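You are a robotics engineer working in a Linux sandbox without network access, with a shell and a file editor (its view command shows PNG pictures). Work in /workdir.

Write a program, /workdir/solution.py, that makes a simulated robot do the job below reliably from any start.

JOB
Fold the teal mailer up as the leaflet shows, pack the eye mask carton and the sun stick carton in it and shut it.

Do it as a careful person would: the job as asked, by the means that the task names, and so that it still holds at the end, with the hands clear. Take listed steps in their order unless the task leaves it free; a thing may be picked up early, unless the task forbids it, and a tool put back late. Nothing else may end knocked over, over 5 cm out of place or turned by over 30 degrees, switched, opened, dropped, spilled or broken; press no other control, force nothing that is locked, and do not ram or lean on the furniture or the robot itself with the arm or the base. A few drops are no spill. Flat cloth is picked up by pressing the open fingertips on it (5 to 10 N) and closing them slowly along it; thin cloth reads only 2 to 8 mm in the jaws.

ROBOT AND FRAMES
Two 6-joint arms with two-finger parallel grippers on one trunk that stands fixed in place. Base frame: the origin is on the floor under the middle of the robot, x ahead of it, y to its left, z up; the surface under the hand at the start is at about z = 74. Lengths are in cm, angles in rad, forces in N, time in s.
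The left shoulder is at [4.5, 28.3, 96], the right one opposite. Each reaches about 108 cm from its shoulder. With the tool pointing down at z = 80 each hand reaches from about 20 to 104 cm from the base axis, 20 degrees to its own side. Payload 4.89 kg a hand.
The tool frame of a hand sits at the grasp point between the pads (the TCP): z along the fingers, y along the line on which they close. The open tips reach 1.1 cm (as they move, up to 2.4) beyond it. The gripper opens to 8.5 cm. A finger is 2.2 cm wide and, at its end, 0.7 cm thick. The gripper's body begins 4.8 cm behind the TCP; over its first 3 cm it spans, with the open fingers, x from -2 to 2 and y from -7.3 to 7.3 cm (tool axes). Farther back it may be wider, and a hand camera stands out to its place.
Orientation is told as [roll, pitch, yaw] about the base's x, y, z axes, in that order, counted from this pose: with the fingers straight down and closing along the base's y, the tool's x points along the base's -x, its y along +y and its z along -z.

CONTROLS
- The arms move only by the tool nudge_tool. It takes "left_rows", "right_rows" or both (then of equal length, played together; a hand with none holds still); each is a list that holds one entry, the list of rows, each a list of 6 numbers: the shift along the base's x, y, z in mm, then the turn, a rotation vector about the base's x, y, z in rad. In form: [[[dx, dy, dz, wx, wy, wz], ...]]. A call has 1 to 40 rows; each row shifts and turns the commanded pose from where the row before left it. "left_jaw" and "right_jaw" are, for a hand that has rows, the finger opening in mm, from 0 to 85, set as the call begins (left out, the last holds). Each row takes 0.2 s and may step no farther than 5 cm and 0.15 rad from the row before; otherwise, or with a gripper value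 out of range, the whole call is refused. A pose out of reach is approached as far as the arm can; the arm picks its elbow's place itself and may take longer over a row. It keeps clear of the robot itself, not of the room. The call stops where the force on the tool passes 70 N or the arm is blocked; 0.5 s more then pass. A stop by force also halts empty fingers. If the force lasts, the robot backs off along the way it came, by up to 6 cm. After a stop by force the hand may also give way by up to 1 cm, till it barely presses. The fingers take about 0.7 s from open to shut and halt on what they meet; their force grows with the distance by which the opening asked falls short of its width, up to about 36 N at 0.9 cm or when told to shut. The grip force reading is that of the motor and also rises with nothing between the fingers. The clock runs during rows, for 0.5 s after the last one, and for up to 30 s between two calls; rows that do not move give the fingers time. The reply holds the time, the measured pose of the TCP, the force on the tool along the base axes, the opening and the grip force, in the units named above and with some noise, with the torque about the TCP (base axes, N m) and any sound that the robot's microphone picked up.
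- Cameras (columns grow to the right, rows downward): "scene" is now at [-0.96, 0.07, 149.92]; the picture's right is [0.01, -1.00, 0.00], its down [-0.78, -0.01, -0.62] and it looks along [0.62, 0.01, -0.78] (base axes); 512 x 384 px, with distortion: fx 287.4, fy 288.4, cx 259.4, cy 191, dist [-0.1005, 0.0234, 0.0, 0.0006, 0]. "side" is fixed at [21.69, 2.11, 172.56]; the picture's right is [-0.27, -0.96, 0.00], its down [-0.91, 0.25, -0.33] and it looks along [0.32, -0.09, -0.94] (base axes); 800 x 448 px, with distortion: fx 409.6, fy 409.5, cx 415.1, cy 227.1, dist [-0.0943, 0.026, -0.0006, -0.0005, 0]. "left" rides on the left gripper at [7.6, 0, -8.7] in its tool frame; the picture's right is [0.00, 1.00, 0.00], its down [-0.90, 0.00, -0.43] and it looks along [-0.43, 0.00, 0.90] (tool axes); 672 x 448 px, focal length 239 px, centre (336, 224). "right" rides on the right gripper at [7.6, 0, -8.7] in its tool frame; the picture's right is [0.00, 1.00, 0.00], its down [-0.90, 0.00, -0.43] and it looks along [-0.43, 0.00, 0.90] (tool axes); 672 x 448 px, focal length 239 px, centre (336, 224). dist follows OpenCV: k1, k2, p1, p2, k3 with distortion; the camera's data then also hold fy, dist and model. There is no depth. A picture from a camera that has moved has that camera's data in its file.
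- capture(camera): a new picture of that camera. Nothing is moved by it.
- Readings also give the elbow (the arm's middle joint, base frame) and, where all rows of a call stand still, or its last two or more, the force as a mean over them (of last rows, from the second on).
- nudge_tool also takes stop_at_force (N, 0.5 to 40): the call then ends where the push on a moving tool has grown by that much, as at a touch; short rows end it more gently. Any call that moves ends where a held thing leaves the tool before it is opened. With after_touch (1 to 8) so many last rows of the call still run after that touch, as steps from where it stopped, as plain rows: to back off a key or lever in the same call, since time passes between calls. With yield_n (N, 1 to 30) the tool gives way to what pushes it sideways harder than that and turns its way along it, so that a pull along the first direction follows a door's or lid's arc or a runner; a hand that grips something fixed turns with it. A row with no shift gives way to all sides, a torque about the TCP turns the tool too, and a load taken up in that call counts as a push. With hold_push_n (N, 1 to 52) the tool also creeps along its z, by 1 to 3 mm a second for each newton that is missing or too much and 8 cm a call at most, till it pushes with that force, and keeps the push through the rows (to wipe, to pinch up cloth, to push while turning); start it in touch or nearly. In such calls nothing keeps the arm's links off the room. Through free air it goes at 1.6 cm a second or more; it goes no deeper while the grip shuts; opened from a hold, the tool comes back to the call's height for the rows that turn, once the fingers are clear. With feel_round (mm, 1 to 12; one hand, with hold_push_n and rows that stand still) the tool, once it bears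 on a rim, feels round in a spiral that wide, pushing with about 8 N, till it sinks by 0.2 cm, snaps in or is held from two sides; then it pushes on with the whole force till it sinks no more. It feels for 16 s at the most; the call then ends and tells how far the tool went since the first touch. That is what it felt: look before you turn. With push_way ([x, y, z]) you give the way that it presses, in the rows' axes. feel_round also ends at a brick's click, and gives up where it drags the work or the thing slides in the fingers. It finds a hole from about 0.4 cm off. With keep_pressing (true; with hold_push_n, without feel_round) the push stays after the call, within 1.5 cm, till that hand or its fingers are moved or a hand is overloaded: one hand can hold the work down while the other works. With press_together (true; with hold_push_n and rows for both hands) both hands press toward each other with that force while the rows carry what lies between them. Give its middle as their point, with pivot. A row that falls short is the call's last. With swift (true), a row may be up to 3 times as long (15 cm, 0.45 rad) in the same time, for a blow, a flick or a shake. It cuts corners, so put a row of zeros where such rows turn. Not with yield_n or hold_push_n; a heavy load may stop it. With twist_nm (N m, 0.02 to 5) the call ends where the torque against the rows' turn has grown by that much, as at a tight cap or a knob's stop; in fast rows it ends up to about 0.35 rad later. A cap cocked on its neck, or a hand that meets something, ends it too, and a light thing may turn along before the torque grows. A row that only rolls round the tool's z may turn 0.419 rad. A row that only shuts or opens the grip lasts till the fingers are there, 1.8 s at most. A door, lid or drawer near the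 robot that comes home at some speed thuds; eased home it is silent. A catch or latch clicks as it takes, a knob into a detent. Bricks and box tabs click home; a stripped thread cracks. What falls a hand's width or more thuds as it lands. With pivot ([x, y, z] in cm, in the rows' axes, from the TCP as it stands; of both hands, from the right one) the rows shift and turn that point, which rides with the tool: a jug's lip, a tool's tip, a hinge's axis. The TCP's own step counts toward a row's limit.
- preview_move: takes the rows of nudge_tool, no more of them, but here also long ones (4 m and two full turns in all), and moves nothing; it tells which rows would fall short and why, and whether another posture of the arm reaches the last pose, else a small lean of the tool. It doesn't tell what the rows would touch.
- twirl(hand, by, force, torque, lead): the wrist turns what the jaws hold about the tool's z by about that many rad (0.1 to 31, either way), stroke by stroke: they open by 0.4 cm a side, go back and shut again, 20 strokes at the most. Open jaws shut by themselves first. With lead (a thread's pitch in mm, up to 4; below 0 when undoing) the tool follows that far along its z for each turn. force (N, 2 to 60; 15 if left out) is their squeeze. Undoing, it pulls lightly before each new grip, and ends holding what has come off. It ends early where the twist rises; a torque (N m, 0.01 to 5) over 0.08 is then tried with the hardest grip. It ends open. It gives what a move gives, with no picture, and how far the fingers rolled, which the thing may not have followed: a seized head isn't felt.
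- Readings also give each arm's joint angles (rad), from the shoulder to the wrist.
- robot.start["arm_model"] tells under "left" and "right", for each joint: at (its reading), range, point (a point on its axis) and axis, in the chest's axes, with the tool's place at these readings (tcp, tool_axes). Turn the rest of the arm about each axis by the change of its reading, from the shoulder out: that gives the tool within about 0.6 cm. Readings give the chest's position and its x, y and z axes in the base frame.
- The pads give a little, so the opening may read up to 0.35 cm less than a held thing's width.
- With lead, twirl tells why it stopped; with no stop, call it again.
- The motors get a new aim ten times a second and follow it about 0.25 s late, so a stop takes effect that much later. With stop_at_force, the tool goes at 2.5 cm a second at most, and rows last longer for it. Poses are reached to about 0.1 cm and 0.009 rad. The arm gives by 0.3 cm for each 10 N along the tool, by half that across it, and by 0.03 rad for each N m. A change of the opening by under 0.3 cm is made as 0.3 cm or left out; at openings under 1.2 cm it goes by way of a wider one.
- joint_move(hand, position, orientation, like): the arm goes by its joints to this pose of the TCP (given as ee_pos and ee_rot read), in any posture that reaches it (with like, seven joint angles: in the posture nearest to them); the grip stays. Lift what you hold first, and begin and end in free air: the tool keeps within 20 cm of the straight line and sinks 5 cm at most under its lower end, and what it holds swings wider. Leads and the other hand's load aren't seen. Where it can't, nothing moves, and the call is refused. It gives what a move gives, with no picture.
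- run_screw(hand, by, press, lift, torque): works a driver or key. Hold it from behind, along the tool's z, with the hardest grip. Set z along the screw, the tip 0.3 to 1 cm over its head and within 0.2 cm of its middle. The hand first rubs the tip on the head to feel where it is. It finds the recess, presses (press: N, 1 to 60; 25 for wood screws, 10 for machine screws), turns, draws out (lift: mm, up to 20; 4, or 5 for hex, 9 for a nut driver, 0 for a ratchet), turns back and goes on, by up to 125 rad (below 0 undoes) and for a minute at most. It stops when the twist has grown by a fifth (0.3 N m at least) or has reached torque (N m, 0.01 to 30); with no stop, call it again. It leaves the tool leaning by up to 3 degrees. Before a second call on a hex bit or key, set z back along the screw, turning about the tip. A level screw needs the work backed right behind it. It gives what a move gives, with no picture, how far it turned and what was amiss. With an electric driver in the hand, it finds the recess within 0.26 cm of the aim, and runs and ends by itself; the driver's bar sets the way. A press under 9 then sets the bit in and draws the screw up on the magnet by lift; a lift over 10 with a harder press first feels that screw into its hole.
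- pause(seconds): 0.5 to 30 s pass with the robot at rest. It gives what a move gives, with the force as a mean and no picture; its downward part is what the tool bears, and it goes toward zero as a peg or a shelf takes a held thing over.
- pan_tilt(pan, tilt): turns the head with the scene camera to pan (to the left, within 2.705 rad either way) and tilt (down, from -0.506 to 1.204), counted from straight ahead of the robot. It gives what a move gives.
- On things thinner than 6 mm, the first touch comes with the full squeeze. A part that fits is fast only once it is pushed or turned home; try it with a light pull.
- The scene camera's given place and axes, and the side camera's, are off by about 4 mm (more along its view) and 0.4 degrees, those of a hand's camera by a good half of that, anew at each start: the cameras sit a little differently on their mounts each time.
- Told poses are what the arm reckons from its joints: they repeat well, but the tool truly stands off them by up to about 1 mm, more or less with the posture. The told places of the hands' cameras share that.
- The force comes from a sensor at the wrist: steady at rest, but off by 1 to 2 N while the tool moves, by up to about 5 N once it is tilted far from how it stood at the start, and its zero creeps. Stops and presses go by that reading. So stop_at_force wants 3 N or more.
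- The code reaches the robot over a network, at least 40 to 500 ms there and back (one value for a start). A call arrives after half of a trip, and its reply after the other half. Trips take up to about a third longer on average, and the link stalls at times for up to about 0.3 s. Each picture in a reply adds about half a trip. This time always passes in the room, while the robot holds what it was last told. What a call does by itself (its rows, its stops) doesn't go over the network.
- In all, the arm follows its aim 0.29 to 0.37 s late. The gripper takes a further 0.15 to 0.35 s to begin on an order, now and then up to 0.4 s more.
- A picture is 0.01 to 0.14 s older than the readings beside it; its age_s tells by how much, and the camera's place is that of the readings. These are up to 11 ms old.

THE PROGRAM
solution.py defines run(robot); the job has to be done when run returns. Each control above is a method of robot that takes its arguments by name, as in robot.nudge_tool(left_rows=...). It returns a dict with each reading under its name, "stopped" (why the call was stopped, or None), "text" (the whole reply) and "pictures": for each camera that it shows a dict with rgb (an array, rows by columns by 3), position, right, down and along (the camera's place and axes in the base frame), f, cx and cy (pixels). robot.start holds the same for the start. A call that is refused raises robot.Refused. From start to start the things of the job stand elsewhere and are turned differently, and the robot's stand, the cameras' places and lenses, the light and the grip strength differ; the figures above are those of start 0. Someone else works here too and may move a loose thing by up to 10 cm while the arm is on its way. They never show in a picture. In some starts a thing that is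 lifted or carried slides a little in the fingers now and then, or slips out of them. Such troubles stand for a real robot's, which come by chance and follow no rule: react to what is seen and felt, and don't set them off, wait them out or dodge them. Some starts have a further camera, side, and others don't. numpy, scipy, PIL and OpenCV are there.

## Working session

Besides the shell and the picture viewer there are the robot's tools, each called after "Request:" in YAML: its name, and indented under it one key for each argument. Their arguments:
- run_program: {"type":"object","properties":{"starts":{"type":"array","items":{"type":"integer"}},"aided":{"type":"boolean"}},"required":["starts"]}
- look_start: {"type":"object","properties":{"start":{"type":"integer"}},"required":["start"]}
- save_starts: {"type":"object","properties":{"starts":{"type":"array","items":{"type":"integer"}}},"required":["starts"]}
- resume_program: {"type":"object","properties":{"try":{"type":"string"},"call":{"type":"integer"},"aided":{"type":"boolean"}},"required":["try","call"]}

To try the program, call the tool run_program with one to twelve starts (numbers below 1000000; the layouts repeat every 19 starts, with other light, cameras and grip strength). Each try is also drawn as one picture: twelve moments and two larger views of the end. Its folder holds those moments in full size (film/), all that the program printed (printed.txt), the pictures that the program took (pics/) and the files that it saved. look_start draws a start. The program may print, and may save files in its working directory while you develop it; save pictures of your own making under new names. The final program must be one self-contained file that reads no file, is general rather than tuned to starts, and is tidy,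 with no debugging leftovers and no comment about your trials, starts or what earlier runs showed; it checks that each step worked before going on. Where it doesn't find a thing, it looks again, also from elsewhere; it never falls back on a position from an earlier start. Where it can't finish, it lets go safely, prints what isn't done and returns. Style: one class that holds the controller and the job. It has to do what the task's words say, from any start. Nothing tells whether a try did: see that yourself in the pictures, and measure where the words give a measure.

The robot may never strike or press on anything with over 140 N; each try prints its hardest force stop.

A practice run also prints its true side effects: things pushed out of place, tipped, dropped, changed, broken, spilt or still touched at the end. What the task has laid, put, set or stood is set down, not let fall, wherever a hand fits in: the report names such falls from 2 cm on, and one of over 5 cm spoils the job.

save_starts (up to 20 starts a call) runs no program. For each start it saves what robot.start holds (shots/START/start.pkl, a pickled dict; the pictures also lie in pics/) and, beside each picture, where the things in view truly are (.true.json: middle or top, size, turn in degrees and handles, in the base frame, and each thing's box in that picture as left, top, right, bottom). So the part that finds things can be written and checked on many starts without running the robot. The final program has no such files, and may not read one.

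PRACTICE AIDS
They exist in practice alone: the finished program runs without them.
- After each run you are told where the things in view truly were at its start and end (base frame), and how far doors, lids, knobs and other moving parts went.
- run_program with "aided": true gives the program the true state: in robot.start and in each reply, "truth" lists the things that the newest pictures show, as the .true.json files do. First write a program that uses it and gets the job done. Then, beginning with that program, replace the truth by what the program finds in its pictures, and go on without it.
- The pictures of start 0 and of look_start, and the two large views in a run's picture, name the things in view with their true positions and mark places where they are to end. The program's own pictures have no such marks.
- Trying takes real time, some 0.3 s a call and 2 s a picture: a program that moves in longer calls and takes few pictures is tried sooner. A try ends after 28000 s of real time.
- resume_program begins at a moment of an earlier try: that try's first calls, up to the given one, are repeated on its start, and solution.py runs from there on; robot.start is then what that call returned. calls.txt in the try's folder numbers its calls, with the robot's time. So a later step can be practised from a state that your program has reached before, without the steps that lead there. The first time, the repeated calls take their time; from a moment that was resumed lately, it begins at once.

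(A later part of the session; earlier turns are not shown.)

```bash
cd /workdir && ls && wc -l p1.py p2.py p3.py p4.py && cat mk.sh devsol.py solution.py
```

```text
__pycache__
c1.py
c10.py
c11.py
c12.py
c13.py
c14.py
c2.py
c3.py
c4.py
c5.py
c6.py
c7.py
c8.py
c9.py
core.py
dev.py
devsol.py
e1.py
f.sh
kin.py
l
lall.sh
lib0.py
lib1.py
lrun.py
lsim.py
mailer.py
mk.sh
mock.py
mont.py
old
p1.py
p2.py
p3.py
p4.py
pics
pv.py
pvs.py
runs
shots
solution.py
start0
steps.py
t1.py
t2.py
t3.py
t4.py
t5.py
t6.py
t7.py
tab.py
tab2.py
v
vis.py
  276 p1.py
  180 p2.py
  229 p3.py
  381 p4.py
 1066 total
cd /workdir; cat p1.py p2.py p3.py p4.py > mailer.py
import sys; sys.path.insert(0,'/workdir')
import dev
def run(robot): dev.real(robot)
import sys; sys.path.insert(0,'/workdir')
import dev
class D(dev.Dev):
    fine=True
    def fold(s,action,creases): action()
def run(robot):
    dev.Dev=D; dev.real(robot,count=1)
```

```bash
cd /workdir && cat p1.py
```

```text
"""Folds the flat teal mailer as the leaflet shows, packs both cartons in it and shuts it.

Lengths are in cm and angles in degrees. Most places are told in the mailer's own frame: the origin
is on the table under the middle of its floor, X points to its right and Y towards its lid. Hands
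and sides are numbered -1 (left) and 1 (right).
"""
import contextlib
import math
import re

import cv2
import numpy as np
from scipy.linalg import block_diag
from scipy.ndimage import map_coordinates
from scipy.optimize import least_squares
from scipy.spatial.transform import Rotation

X, Y, Z = np.eye(3)
HANDS = {-1: 'left', 1: 'right'}
DOWN = np.diag([-1., 1., -1.])      # the tool's axes at zero roll, pitch and yaw
TIP = 2.4                           # how far the shut fingertips reach beyond the TCP
CELL = .5                           # the table map's grid ...
GRID = np.stack(np.meshgrid(np.arange(10, 135, CELL), np.arange(-95, 95, CELL), indexing='ij'), -1)

# Panel: its parent, a point on its crease, the crease's axis and its outline in the flat blank.
# A panel of the right side has a mirror image on the left; one in the middle is told by its half.
MIDDLE_PANELS = {
    'floor': (None, (0, 0), X, [(9.3, -4.9), (9.3, 4.9)]),
    'front': ('floor', (0, -4.9), -X, [(9, -10.82), (9, -4.9)]),
    'back': ('floor', (0, 4.9), X, [(9, 4.9), (9, 10.82)]),
    'lid': ('back', (0, 10.82), X, [(8.2, 10.82), (8.2, 20.27)]),
    'tuck': ('lid', (0, 20.27), X, [(7.8, 20.27), (7.8, 23.5), (7.2, 24.9), (5.8, 25.52)])}
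SIDE_PANELS = {
    'front ear': ('front', (8.98, 0), -Y, [(9, -5.3), (13.5, -5.3), (13.5, -9), (11, -10.6), (9, -10.6)]),
    'back ear': ('back', (8.98, 0), -Y, [(9, 5.3), (13.5, 5.3), (13.5, 9), (11, 10.6), (9, 10.6)]),
    'outer wall': ('floor', (9.32, 0), -Y, [(9.32, -5.05), (15.23, -5.05), (15.23, 5.05), (9.32, 5.05)]),
    'wall top': ('outer wall', (15.23, 0), -Y, [(15.23, -4.65), (15.9, -4.65), (15.9, 4.65), (15.23, 4.65)]),
    'inner wall': ('wall top', (15.9, 0), -Y, [(15.9, -4.6), (21.62, -4.35), (21.62, 4.35), (15.9, 4.6)]),
    'wing': ('lid', (8.2, 0), -Y, [(8.2, 11.15), (10, 11.65), (12, 13.5), (13.2, 15.2), (13.2, 17.5),
                                   (11.5, 18.8), (8.2, 19.7)])}
CORNER = np.array([13.5, 5.05, 0])      # the inner corner between a side wall and an ear
INSET = 1.5                             # the floor's middle lies this far from the table's edge for folding
RUN_UP = 7                              # the length of the last push to that place
# Carton: its colour, length and width. Both are 1.8 high; they are packed in this order.
CARTONS = {'eye mask carton': ('green', 11.5, 5.2), 'sun stick carton': ('orange', 9.5, 3.)}


def sin(angle):
    return math.sin(math.radians(angle))


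def cos(angle):
    return math.cos(math.radians(angle))


def wrap(angle, period=360):
    return (angle + period / 2) % period - period / 2


def unit(vector):
    return np.asarray(vector, float) / np.linalg.norm(vector)


def turn(axis, angle):
    return cv2.Rodrigues(unit(axis) * math.radians(angle))[0]


def blend(a, b, share):
    return Rotation.from_rotvec(Rotation.from_matrix(b @ a.T).as_rotvec() * share).as_matrix() @ a


def lean(tilt, toward, camera):
    """A tool whose wrist leans by tilt toward one azimuth (0 is +X, 90 is +Y), its camera at another."""
    return turn([-sin(toward), cos(toward), 0], tilt) @ turn(Z, camera + 180) @ DOWN


def side(k, azimuth):
    """An azimuth of the right side, mirrored for the left."""
    return azimuth if k > 0 else 180 - azimuth


def bulge(tool, normal):
    """How far the shut fingertips stand out from their middle along a normal."""
    return 1.1 * abs(tool[:, 0] @ normal) + .7 * abs(tool[:, 1] @ normal)


def touching(point, tool, normal=Z, gap=0.):
    """The pose in which the shut fingertips touch a face at a point."""
    return np.array(point, float) + normal * (bulge(tool, normal) + gap), tool


def opened(point, tool, width):
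    """The pose that has a point midway between the fingertips of open jaws, which reach less far."""
    return np.array(point, float) + tool[:, 2] * (5.72 - math.sqrt(5.75 ** 2 - (width / 2 - .55) ** 2)), tool


def levering(edge, normal, tool, depth, gap=0.):
    """The pose in which the shut fingers bear on a flap's face, reaching by depth past its edge."""
    fingers = tool[:, 2]
    across = fingers @ normal
    if across > 0:
        return touching(edge + fingers * depth, tool, unit(normal - fingers * across), .15 + gap)
    return touching(edge + unit(fingers - normal * across) * depth, tool, normal, .15 + gap)


def panels(folds):
    """The mailer's panels as polygons in its frame, folded by the angles given under their names."""
    flat = {name: (parent, point, axis, half + [(-x, y) for x, y in half[::-1]])
            for name, (parent, point, axis, half) in MIDDLE_PANELS.items()}
    for k, hand in HANDS.items():
        for name, (parent, point, axis, outline) in SIDE_PANELS.items():
            flat[f'{hand} {name}'] = (parent if parent in MIDDLE_PANELS else f'{hand} {parent}',
                                      (k * point[0], 0), k * axis, [(k * x, y) for x, y in outline])
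    frames, polygons = {None: (np.eye(3), .15 * Z)}, []
    for name, (parent, point, axis, outline) in flat.items():
        axes, origin = frames[parent]
        folded = axes @ turn(axis, folds.get(name, 0))
        origin = origin + (axes - folded)[:, :2] @ point
        frames[name] = folded, origin
        polygons.append(origin + np.array(outline) @ folded[:, :2].T)
    return polygons


def along_outline(polygon, spacing):
    """Points along a polygon's edges, as weights of its corners."""
    corners = np.eye(len(polygon))
    return np.vstack([np.linspace(corners[i - 1], corners[i], endpoint=False,
                                  num=math.ceil(np.linalg.norm(polygon[i] - polygon[i - 1]) / spacing))
                      for i in range(len(polygon))])


def placed(points, poses):
    """Points of the mailer's frame in the base frame, for poses (x, y, table height, yaw)."""
    poses = np.asarray(poses, float)[..., None, :]
    c, s = np.cos(np.radians(poses[..., 3])), np.sin(np.radians(poses[..., 3]))
    x, y, z = np.asarray(points, float).T
    return poses[..., :3] + np.stack([c * x - s * y, s * x + c * y, z + 0 * c], -1)


def distance_to(mask):
    return cv2.distanceTransform((~mask).astype(np.uint8), cv2.DIST_L2, cv2.DIST_MASK_PRECISE)


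def sample(image, pixels, outside=0):
    """An image's values at (column, row) places."""
    column, row = np.moveaxis(np.rint(pixels).astype(int), -1, 0)
    inside = (column >= 0) & (column < image.shape[1]) & (row >= 0) & (row < image.shape[0])
    return np.where(inside, image[row * inside, column * inside], outside)


def on_map(layer, points):
    """A layer of the table map at places in the base frame."""
    return sample(layer, (np.asarray(points)[..., 1::-1] - GRID[0, 0, ::-1]) / CELL)


class MailerPacker:
    def __init__(self, robot):
        self.robot = robot
        self.reading = robot.start
        self.aim = {k: self.measured(k) for k in HANDS}
        self.pose = np.array([0, 0, 74., -90])      # the mailer: x, y, table height, yaw
        self.folds = {}                             # its creases' angles
        self.wood = {k: np.array([.22, -.26]) for k in HANDS}
        self.camera_error = {k: np.zeros(3) for k in HANDS}
        self.edge = self.table = self.clutter = None
        self.cartons = {}                           # where each was last seen: x, y, yaw
        self.carrying = None
        self.clicks = 0

    # ---- Moving ----

    def measured(self, k):
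        hand = HANDS[k]
        return (np.array(self.reading[hand + '_ee_pos'], float),
                Rotation.from_euler('xyz', self.reading[hand + '_ee_rot']).as_matrix() @ DOWN)

    def to_base(self, tip, tool):
        """The TCP's pose for a pose of the shut fingertips in the mailer's frame."""
        axes = turn(Z, self.pose[3])
        return self.pose[:3] + axes @ (np.array(tip, float) - tool[:, 2] * TIP), axes @ tool

    def to_mailer(self, tcp, tool):
        axes = turn(Z, self.pose[3])
        return axes.T @ (tcp + tool[:, 2] * TIP - self.pose[:3]), axes.T @ tool

    def width(self, k):
        return self.reading[HANDS[k] + '_width']

    def load(self, k):
        """The force with which this hand presses down."""
        return self.reading[HANDS[k] + '_force'][2]

    @staticmethod
    def coordinates(k, tcp, tool):
        """A pose as its place, its lean and its roll, the roll within the range of this wrist."""
        tilt = np.cross(-Z, tool[:, 2]) / np.sinc(math.acos(np.clip(-tool[2, 2], -1, 1)) / math.pi)
        camera = cv2.Rodrigues(-tilt)[0] @ tool[:, 0]
        roll = 20 * k + wrap(math.degrees(math.atan2(-camera[1], -camera[0])) - 20 * k)
        return np.r_[tcp, tilt, math.radians(roll)]

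    def rows(self, paths, step, swing):
        """Each hand's poses row by row along its path, and the number of the leg that each row is on."""
        poses, legs = {k: [self.aim[k]] for k in paths}, []
        for leg in range(max(map(len, paths.values()))):
            ends = {k: (self.coordinates(k, *poses[k][-1]), self.coordinates(k, *path[min(leg, len(path) - 1)]))
                    for k, path in paths.items()}
            count = math.ceil(max(max(np.linalg.norm((b - a)[:3]) / step, 1.05 * np.linalg.norm((b - a)[3:]) / swing, 1)
                                  for a, b in ends.values()))
            legs += [leg] * count
            for k, (a, b) in ends.items():
                poses[k] += [(q[:3], cv2.Rodrigues(q[3:6])[0] @ turn(Z, math.degrees(q[6])) @ DOWN)
                             for q in np.linspace(a, b, count + 1)[1:]]
        return poses, legs

    def move(self, paths, jaws=None, step=4.5, swing=.13):
        """Leads the hands together through their lists of TCP poses, by step cm or swing rad a row."""
        poses, legs = self.rows(paths, step, swing)
        for first in range(0, len(legs), 40):
            order = {HANDS[k] + '_jaw': 10 * width for k, width in (jaws or {}).items()}
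            for k, path in poses.items():
                order[HANDS[k] + '_rows'] = [[
                    np.r_[10 * (b[0] - a[0]), Rotation.from_matrix(b[1] @ a[1].T).as_rotvec()].tolist()
                    for a, b in zip(path[first:], path[first + 1:first + 41])]]
            self.reading = self.robot.nudge_tool(**order)
            text, stop = self.reading['text'], self.reading['stopped']
            self.clicks += 'click' in text
            short = [k for k in paths if f'{HANDS[k]} hand out of reach' in text]
            if not stop and not short:
                self.aim.update({k: path[:first + 41][-1] for k, path in poses.items()})
                continue
            rest = {k: [self.aim[k]] for k in HANDS if stop}
            self.aim.update({k: self.measured(k) for k in (HANDS if stop else paths)})
            if stop and ('held thing' not in stop or self.carrying):
                raise RuntimeError(stop)
            # A flap that slides off open fingers is reported as lost, too. A pose out of reach is left out.
            leg = legs[first + int(re.search(r'row (\d+)', stop or text)[1]) - 1]
            for k, path in paths.items():
                rest[k] = path[leg + 1:] or [self.aim[k]] if k in short else path[leg:] or path[-1:]
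            if any(leg + 1 < len(path) or k not in short for k, path in paths.items()):
                self.move(rest, jaws, step, swing)
            return

    def go(self, k, *path, jaw=None, **pace):
        """Leads one hand through fingertip poses in the mailer's frame."""
        self.move({k: [self.to_base(*pose) for pose in path]}, None if jaw is None else {k: jaw}, **pace)

    def go_both(self, left, right, jaws=None, **pace):
        self.move({k: [self.to_base(*pose) for pose in path] for k, path in ((-1, left), (1, right))}, jaws, **pace)

    def here(self, k):
        return self.to_mailer(*self.aim[k])

    def shift(self, k, *steps, **pace):
        tip, tool = self.here(k)
        self.go(k, *[(tip + offset, tool) for offset in np.cumsum(steps, axis=0)], **pace)

    def jaw(self, k, width):
        self.move({k: [self.aim[k]] * 4}, {k: width})

    def wait(self, seconds):
        self.reading = self.robot.pause(seconds=seconds)

    def settle(self, *hands):
        """Takes the poses at which free hands have come to rest as their aims, so that no offset builds up."""
        self.wait(.5)
        self.aim.update({k: self.measured(k) for k in hands})

    def withdraw(self, places):
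        """Lifts the hands straight up, then takes them to these places (x, y, height above the table)."""
        paths = {}
        for k, (x, y, height) in places.items():
            tcp, tool = self.aim[k]
            paths[k] = [(np.r_[tcp[:2], max(tcp[2], self.pose[2] + 16)], tool),
                        (np.array([x, y, self.pose[2] + height]), DOWN)]
        self.move(paths, {k: 0 for k in places})
```

```bash
cd /workdir && cat p4.py
```

```text
    # ---- Folding. Card springs back by about half, so each crease is bent far past its place. ----

    @staticmethod
    def behind_wall(e, angle, x, radius, tool, depth, gap=0.):
        """Fingers on the outside of the back (e = 1) or front (e = -1) wall, raised by angle."""
        point = np.array([x, e * (4.9 + radius * cos(angle)), .15 + radius * sin(angle)])
        return levering(point, np.array([0, e * sin(angle), -cos(angle)]), tool, depth, gap)

    def raise_back_wall(self):
        """The left hand rocks the blank over the table's edge, so that the right gets under the lid."""
        holder, lifter, edge, width = lean(18, 180, 0), lean(50, 25, 205), -self.inset(self.pose), 6.6

        def rock(angle, height):
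            axes = turn(X, angle)
            return opened(edge * Y + axes @ (-1, 1.1, .64 + height), axes @ holder, width)

        def lift(angle, x=7.7, radius=18):
            return self.behind_wall(1, angle, x, radius, lifter, 3.2)

        under = lift(25, radius=18.3)[0]
        self.go_both([((-8, edge, 12), holder), rock(0, 1.5)],
                     [((14, 22.3, 14), lean(10, 0, 230)), (under + (6, 2.5, 0), lifter)], {-1: width, 1: 0})
        self.go_both([rock(0, -.5), rock(20, -.5)], [(under + (5, 2, -2), lifter)], step=.7, swing=.07)
        self.go(1, (under - 2 * Z, lifter), (under, lifter), step=2)
        self.go(-1, rock(10, -.5), rock(-1, -.52), step=.5, swing=.06)
        self.go(1, *map(lift, (30, 40, 50, 60, 67, 74)), step=3)
        self.wait(3)
        self.go(1, *map(lift, (60, 45, 28)), lift(28, 17, 20), step=3)
        self.shift(-1, 3.5 * Z)

    def raise_front_wall(self):
        """The front wall overhangs the table, so the right hand gets under it from the front."""
        holder, lifter = lean(25, 170, 260), lean(26, 270, 360)

        def lift(angle, gap=0.):
            return self.behind_wall(-1, angle, 2.5, 5.92, lifter, np.interp(angle, (90, 140), (1.7, 1.3)), gap)

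        self.go_both([touching((-9, 0, 12), holder), touching((-2.5, 2.3, 1.5), holder)],
                     [((14, -10, 16), lifter), ((2.5, -12.7, 3), lifter)], {-1: 0, 1: 0})
        self.go_both([touching((-2.5, 2.3, -1.1), holder)], [((2.5, -11.7, -1.3), lifter)], step=2)
        self.go(1, lift(0, .3), *map(lift, range(10, 141, 10)), lift(140, -.5), step=1.5)
        self.wait(6)
        self.go(1, *map(lift, (120, 95, 65)), ((8, -10, 9), lifter), step=2)
        self.shift(-1, 9 * Z)

    def bend_back_wall(self):
        """Bends the half-raised back wall over the floor, while the left hand holds the side flap down."""
        holder, lifter, pusher = lean(20, 180, 180), lean(50, 25, 205), lean(20, 50, 250)
        low = np.clip(self.folds['back'] - 4, 19, 30)

        def lift(angle, x=7.7, radius=18):
            return self.behind_wall(1, angle, x, radius, lifter, 3.2)

        def push(angle, x, radius, share, depth, gap=0.):
            return self.behind_wall(1, angle, x, radius, blend(lifter, pusher, share), depth, gap)

        self.go_both([((-14, 1.6, 9), holder), opened((-16.5, 1.6, 5), holder, 4.6), opened((-16.5, 1.6, 1.5), holder, 4.6)],
                     [((24, 5, 18), lean(10, 0, 250)), lift(low, 17, 20)], {-1: 4.6, 1: 0})
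        self.go(-1, opened((-16.5, 1.6, -.35), holder, 4.6), step=.6)
        self.go(1, lift(low), step=2.5)
        self.go(1, *map(lift, range(40, 111, 10)), push(122, 6, 15, .4, 2), push(130, 3, 10, .8, 1),
                push(135, 0, 6, 1, .5), push(140, -1, 5.5, 1, .5, -.3), step=3)
        self.wait(6)
        self.go(1, push(130, 3, 10, .8, 1), push(115, 6, 15, .5, 2), *map(lift, (100, 85, 72)), lift(72, 19, 20), step=3)
        self.shift(-1, 11 * Z)

    def raise_walls(self):
        if self.folds.get('front', 0) < 70:
            self.raise_front_wall()
        self.bend_back_wall()

    def fold_ears(self, k):
        """Bends both ears of one side inward, while the other hand presses on the floor.

        That opens the walls a little, so each is nudged back: the front one itself, the back one by the wing."""
        holder, pushers = lean(14, side(-k, -22), side(-k, -45)), {1: lean(50, side(k, 0), 270), -1: lean(50, side(k, 15), 270)}

        def push(e, angle, gap=0.):
            up, inward = np.array([0, e * cos(83), sin(83)]), np.array([0, -e * sin(83), cos(83)])
            point = (k * 8.98, e * 4.9, .15) + 1.8 * up + 3 * (k * X * cos(angle) + inward * sin(angle))
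            return touching(point, pushers[e], k * X * sin(angle) - inward * cos(angle), .15 + gap)

        def nudge(e, angle, out=0.):
            x, radius = (10.5, 11) if e > 0 else (8, 4.3)
            return self.behind_wall(e, angle, k * (x + out), radius, pushers[e], 0)

        way_in = [((-k * 18, -3, 14), holder), ((-k * 6, -.5, 11), holder), touching((-k * 3, .6, 1.5), holder)]
        self.go(-k, *way_in, jaw=0)
        self.go(-k, touching((-k * 3, .6, -1), holder), step=1)
        for e in (1, -1):
            start, tool = push(e, 0, 1.5)
            self.go(k, (start + (k * 9, 0, 7), tool), (start + (k * 4, 0, .5), tool), (start, tool), jaw=0)
            self.go(k, *[push(e, angle) for angle in range(0, 141, 20)], push(e, 140, -.7), step=1.2)
            self.wait(4)
            self.go(k, *[push(e, angle) for angle in (115, 90, 65)], (push(e, 65)[0] + (k * 4, 0, 2), tool), step=2)
        if k > 0:
            for e in (-1, 1):
                self.go(k, nudge(e, 90, 6), nudge(e, 66, 6), nudge(e, 66))
                self.go(k, nudge(e, 87.5 - e), nudge(e, 87.5 - e), nudge(e, 72), nudge(e, 72, 6), step=1.2)
        self.shift(k, (k * 4, 0, 5))
        self.go(-k, *way_in[::-1])

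    def pinch(self, k, y, z, tilt):
        """Comes down astride the ears or the rolled wall of one side and shuts the jaws on them."""
        tip, tool = np.array([k * 8.98, y, z]), lean(tilt, 270, 270)
        self.go(k, opened(tip - 10 * tool[:, 2] + k * X, tool, 3.2), opened(tip - 5.5 * tool[:, 2], tool, 3.2), jaw=3.2)
        self.go(k, opened(tip, tool, 3.2), step=2.5)
        if self.load(k) > 12:
            raise RuntimeError(f'the {HANDS[k]} side is not where the jaws expect it')
        self.jaw(k, 0)
        self.go(k, (tip, tool))

    def grip_side(self, k):
        """Holds the box down by a rolled wall."""
        self.pinch(k, -1.6, 3, 15)
        self.shift(k, -.25 * Z)

    def stand_walls_up(self):
        """Holds the front and back walls upright by their left ears, pinched together and pushed down."""
        def height():
            return self.to_mailer(*self.measured(-1))[0][2]

        def lack():
            return 89.5 - (self.folds['front'] + self.folds['back']) / 2

        self.pinch(-1, .1, 1.7, 6)
        for _ in range(4):
            goal = height() - math.radians(lack()) * 4.9
            while height() > max(goal + .08, .6) and self.here(-1)[0][2] > height() - 1.3:
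                self.shift(-1, -np.clip(height() - goal, .15, .5) * Z, step=.3)
            self.shift(-1, (height() - .25 - self.here(-1)[0][2]) * Z)
            if not self.locate([self.view(1)], self.folds, ['front', 'back'], 0, 0):
                break
            if lack() < -2.5 or height() < .8 and lack() > 1.8:
                self.jaw(-1, 3.2)
                self.locate([self.view(1)], self.folds, ['front', 'back'], 0, 0)
                self.pinch(-1, .1, 1.7, 6)
            elif lack() < 1.8:
                return
        raise RuntimeError('the front and back walls could not be held upright')

    def release_side(self, k):
        self.jaw(k, 3)
        tip, tool = self.here(k)
        self.shift(k, tool[:, 2] * (8.5 - tip[2]) / tool[2, 2], (k * 9, -1, 4))

    def roll_side(self, k):
        """Raises a side wall, rolls it in over the ears and presses it home till its tab clicks."""
        lifter = lean(35, side(k, 0), side(k, 180))
        off_table = np.clip(-2.3 - self.inset(placed([k * 23 * X], self.pose))[0], -4.1, -3.3)

        def lift(angle, gap=0.):
            edge = np.array([k * (9.32 + 12.3 * cos(angle)), off_table, .15 + 12.3 * sin(angle)])
            return levering(edge, np.array([k * sin(angle), 0, -cos(angle)]), lifter, np.interp(angle, (0, 30), (1.05, 2.3)), gap)

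        def inner_finger(x, z, tilt, width=4):
            tool = turn(X, 5) @ lean(tilt, side(k, 0), 270)
            return opened(np.array([k * x, -.3, z]) + tool[:, 1] * np.sign(tool[0, 1]) * k * (width / 2 + .35), tool, width)

        def push(angle, off=1.1, width=4):
            return inner_finger(9.32 + 10.3 * cos(angle) + off * sin(angle), .15 + 10.3 * sin(angle) - off * cos(angle), 32, width)

        start, upright, clicks = lift(0, .3)[0], lean(5, 270, 270), self.clicks
        self.go(k, (start + (k * 3, 0, 9), lifter), (start + (k * 2.2, 0, 0), lifter), jaw=0)
        self.go(k, (start, lifter), *map(lift, range(10, 61, 10)), step=1.5)
        self.go(k, push(72, 1.2, 0))
        self.go(k, push(75), push(75), push(80), push(88, .7), step=1, jaw=4)
        self.go(k, inner_finger(8.4, 9.8, 32), inner_finger(7.1, 8.8, 32), inner_finger(6.4, 7.6, 30), inner_finger(5.9, 6, 16), step=1)
        for overdrive in (.55, .75, .9):
            self.go(k, inner_finger(5.7, 3.8, 0), inner_finger(5.8, 1.9, 0), step=.8)
            for width in (2.6, 1.6, .7):
                self.go(k, *[opened((k * (9.4 - width / 2), -.3, 1.9), upright, width)] * 5, jaw=width)
            self.shift(k, -.7 * Z, step=.3)
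            self.jaw(k, 3)
            self.go(k, ((k * 9, -.8, 8), upright))
            self.go(k, *[((k * 9, -.8, 7.2), upright)] * 2, jaw=0)
            self.go(k, ((k * 9, -.8, 6.3 - overdrive), upright), step=.5)
            self.go(k, ((k * 9, -.8, 8.5), upright))
            if self.clicks > clicks:
                return
            self.go(k, *[inner_finger(5.9, 8, 0)] * 3, jaw=4)
        raise RuntimeError(f'the {HANDS[k]} wall did not click home')

    def roll_sides(self):
        self.stand_walls_up()
        self.roll_side(1)
        self.grip_side(1)
        self.release_side(-1)
        self.roll_side(-1)
        self.shift(-1, (-9, 0, 3))
        slide = self.pose[1] * X + np.clip(62 - self.pose[0], 5.2, 8) * Y       # wholly onto the table, within reach
        self.shift(1, slide + .1 * Z, -.1 * Z, step=1.5)
        self.pose[:3] = placed([slide], self.pose)[0]
        self.release_side(1)

    def fold_wing(self, k):
        """Pushes a wing round with the rear finger, then pinches it nearly flat to the lid."""
        tool, width = lean(62, side(k, 0), side(k, 180)), 5

        def push(angle, gap=0.):
            turned = turn(Z, k * np.interp(angle, (0, 80), (45, 0))) @ tool
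            normal, rear = np.array([k * sin(angle), cos(angle), 0]), turned[:, 1] * np.sign(turned[1, 1])
            point = np.array([k * (8.2 + 3.6 * cos(angle)), 5 - 3.6 * sin(angle) - .3 * cos(angle), 9.3])
            stand_off = 1.1 * abs(turned[:, 0] @ normal) + .35 * abs(rear @ normal) + .15 + gap
            return opened(point + normal * stand_off + rear * (width / 2 + .35), turned, width)

        start, pinch = push(0, 2), [opened((k * 5, 4.4, 9.3), tool, 1.3)] * 4
        self.go(k, (start[0] + (k * 10, -6, 5), tool), (start[0] + (k * 7, 0, 1), tool), start, jaw=width)
        self.go(k, *map(push, (0, 20, 40, 60, 80, 100, 115)), opened((k * 5, 4.4, 9.3), tool, width), step=1.3)
        self.go(k, *pinch, jaw=1.3)
        self.wait(6)
        self.go(k, *pinch, *map(push, (115, 95, 70)), (push(70)[0] + (k * 5, 0, 2), tool), jaw=width, step=1.5)
        self.go(k, ((k * 17, -3, 14), lean(15, 270, 270)))

    @staticmethod
    def on_lid(lid, along, tuck=0., out=0.):
        """The point that lies along the lid from its hinge, and from there out along the tuck flap."""
        return (0, 4.95, 6.07) + turn(X, lid) @ Z * along + turn(X, lid + tuck) @ Z * out

    def fold_tuck(self):
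        """Pinches the tuck flap and bends it forward, and by it the lid back, out of the way of packing."""
        tool = lean(20, 0, 0)

        def grip(lid, tuck, out=3.2):
            return self.on_lid(lid, 9.45, tuck, out) + 2.5 * X, turn(X, lid + tuck) @ tool

        self.go(1, ((17, 0, 24), tool), opened(*grip(-1, 0, 8), 4), jaw=4)
        self.go(1, opened(*grip(-1, 0), 4), step=2.5)
        self.jaw(1, 0)
        self.go(1, *[grip(-7 * i, 10.8 * i) for i in range(1, 11)], *[grip(-70 + 8.25 * i, 108 - 12 * i) for i in range(1, 5)])
        self.jaw(1, 4)
        self.go(1, opened(*grip(-37, 60, 9), 4), ((17, 3, 26), lean(0, 0, 315)))

    def fold_lid_flaps(self):
        for k in HANDS:
            self.grip_side(-k)
            self.fold_wing(k)
            if k > 0:
                self.fold_tuck()
            self.release_side(-k)

    def fold(self, action, creases):
        """Does a fold till the pictures show it. Each crease has its angle, then any limits to check."""
        expected = {name: angles[0] for name, angles in creases.items()}
        limits = {name: angles[1:] for name, angles in creases.items() if angles[1:]}
        for _ in range(2):
            before = self.folds
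            if 'left outer wall' not in before:
                self.make_room([self.pose])
            action()
            views = self.look_at_mailer()
            if not self.locate(views, {**before, **expected}, limits) and not self.locate(views, before, limits):
                break
            if all(low < self.folds[name] < high for name, (low, high) in limits.items()) \
                    and not any(self.lies_flat(views, name) for name in expected if name.endswith('ear')):
                return
        raise RuntimeError('the fold does not look as it should')

    # ---- Packing and shutting ----

    def is_packed(self, name, views):
        """Whether the carton shows inside the box, near its middle."""
        colour, length, width = CARTONS[name]
        points = placed([(x, y, 3) for x in np.linspace(-7, 7, 29) for y in np.linspace(-4, 4, 17)], self.pose)
        return max(sample(view[colour], self.project(view, points)).sum() for view in views) / 4 > .25 * length * width

    def pack(self, name, height):
        """Carries a carton in over a side wall, in front of the wing, and sets it down at this height."""
        width = CARTONS[name][2]
        for _ in range(4):
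            k = self.pick_up(name)
            tcp, tool = self.aim[k]
            lifted = self.to_mailer(tcp + 2.2 * Z, tool)[0]

            def at(x, y, bottom):
                return self.to_base(*opened((x, y, bottom + .8), lean(0, 0, side(k, 0)), width))

            way_in = [at(k * 19, -3.3, 2.2), at(k * 17, -3.3, 7.2), at(0, -3.3, 7.2), at(0, -.3, 7.2)]
            path = [(tcp + 2.2 * Z, tool), at(k * max(19, k * lifted[0]), lifted[1], 2.2), *way_in]
            if self.carry(name, k, path, step=3) and self.carry(name, k, [at(0, -.3, height)], step=1):
                self.carrying = None
                self.jaw(k, width + .3)
                self.move({k: way_in[:0:-1]})
            views = self.look_at_mailer()
            if not self.locate(views, self.folds, ['lid']):
                break
            if self.is_packed(name, views):
                return
            self.seek_carton(name)
        raise RuntimeError(f'the {name} could not be put in')

    def shut_lid(self):
        """The left hand bears on its side wall; the right, astride lid and tuck flap, steers the flap in."""
        holder, upright, width = lean(38, 180, 270), lean(0, 0, 0), 4.2

        def outside(lid, along, tuck=0., out=0.):
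            return self.on_lid(lid, along, tuck, out) + turn(X, lid + tuck) @ Y * .15 - X

        def finger(point, tilt, offset):
            return opened(point + turn(X, tilt) @ Y * offset, turn(X, tilt) @ upright, width)

        def steer(lid, tuck, tilt=0):
            """The front fingertip bears on the flap, with its outer edge at first and then with its inner."""
            point = outside(lid, 9.45, tuck, np.interp(tuck, (75, 105), (3.7, 3.2)))
            return finger(point, tilt, width / 2 + np.interp(lid + tuck, (70, 110), (.7, 0)))

        def press(lid, tilt):
            return finger(outside(lid, 5.6), tilt, -width / 2)

        rest = np.array([-8.65, -1.5, 6.62])
        self.go(-1, (rest + (-6, -2, 5), holder), (rest + 1.2 * Z, holder), jaw=0)
        self.go(-1, (rest - Z, holder), step=.6)
        start, tool = steer(self.folds['lid'] - 10, 45)
        self.go(1, ((16, 8, 28), upright), (start + (0, 1, 7), tool), (start + Y, tool), jaw=width)
        self.settle(1)
        self.go(1, steer(-25, 50), steer(-10, 57), steer(5, 62), steer(20, 68), steer(32, 74), step=1.5)
        self.go(1, steer(39, 84), steer(43, 98), steer(45, 111, 2), steer(48, 119, 4), steer(55, 120, 10), steer(61, 119, 16),
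                steer(66, 113, 22), press(69, 8), press(76, -20), step=.7)
        self.shift(-1, (-.5, 0, 2.5), (-8, -2, 5))
        self.go(1, press(98, -20), step=.4)
        self.wait(3)
        self.shift(1, 1.5 * Z, 3 * Z, step=1)
        self.go(1, *[((0, -3, 8), upright)] * 2, jaw=0)
        self.go(1, ((0, -3, 5.6), upright), step=.5)
        self.wait(4)
        self.shift(1, 2 * Z, 6 * Z, step=1.5)

    # ---- The job ----

    def let_go(self):
        """Sets down what is carried, opens any pinch and lifts both hands clear."""
        self.aim = {k: self.measured(k) for k in HANDS}
        k, self.carrying = self.carrying, None
        if k:
            down = [[0, 0, -5, 0, 0, 0]] * 30
            self.reading = self.robot.nudge_tool(**{HANDS[k] + '_rows': [down]}, stop_at_force=7)
            self.aim = {k: self.measured(k) for k in HANDS}
        for k in HANDS:
            self.jaw(k, min(8.5, self.width(k) + 1))
            tcp, tool = self.aim[k]
            self.move({k: [(tcp - 8 * tool[:, 2] + 2 * Z, tool), (np.r_[tcp[:2] - 8 * tool[:2, 2], self.pose[2] + 32], tool)]})

    def steps(self):
        def both(**angles):
            return {f'{hand} {name.replace("_", " ")}': angle for hand in HANDS.values() for name, angle in angles.items()}

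        def fold(action, creases):
            return lambda: self.fold(action, creases)

        ear, square = (87,), (90,)
        left_ears = {'front': (75, 60, 100), 'back': (75, 60, 100), 'left front ear': ear, 'left back ear': ear}
        right_ears = {'front': (81, 74, 100), 'back': (81, 74, 100), 'right front ear': ear, 'right back ear': ear}
        box = both(outer_wall=square, wall_top=square, inner_wall=square)
        return [
            ("put the blank at the table's edge", self.place_blank),
            ('raise the back wall', fold(self.raise_back_wall, dict(back=(27, 18, 60), lid=(0, -12, 12)))),
            ('crease the front and back walls', fold(self.raise_walls, dict(front=(83, 72, 105), back=(82, 72, 105)))),
            ('fold the left ears in', fold(lambda: self.fold_ears(-1), left_ears)),
            ('fold the right ears in', fold(lambda: self.fold_ears(1), right_ears)),
            ('roll the side walls in', fold(self.roll_sides, dict(front=(90, 75, 105), back=(90, 75, 105), **box))),
            ('fold the wings and the tuck flap', fold(self.fold_lid_flaps, dict(
                lid=(-29, -55, -12), tuck=(50, 30, 80), **both(wing=(99, 75, 130))))),
            ('pack the eye mask carton', lambda: self.pack('eye mask carton', 1.3)),
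            ('pack the sun stick carton', lambda: self.pack('sun stick carton', 2.15)),
            ('shut the lid', fold(self.shut_lid, dict(lid=(91, 77, 105), tuck=(88, 70, 110))))]

    def run(self):
        steps = self.steps()
        try:
            while steps:
                steps[0][1]()
                steps.pop(0)
            print('The mailer is folded, packed and shut.')
        except (RuntimeError, self.robot.Refused) as trouble:
            print(f'Stopped: {trouble}. Not done:', '; '.join(name for name, _ in steps))
            with contextlib.suppress(RuntimeError, self.robot.Refused):
                self.let_go()


def run(robot):
    MailerPacker(robot).run()
```

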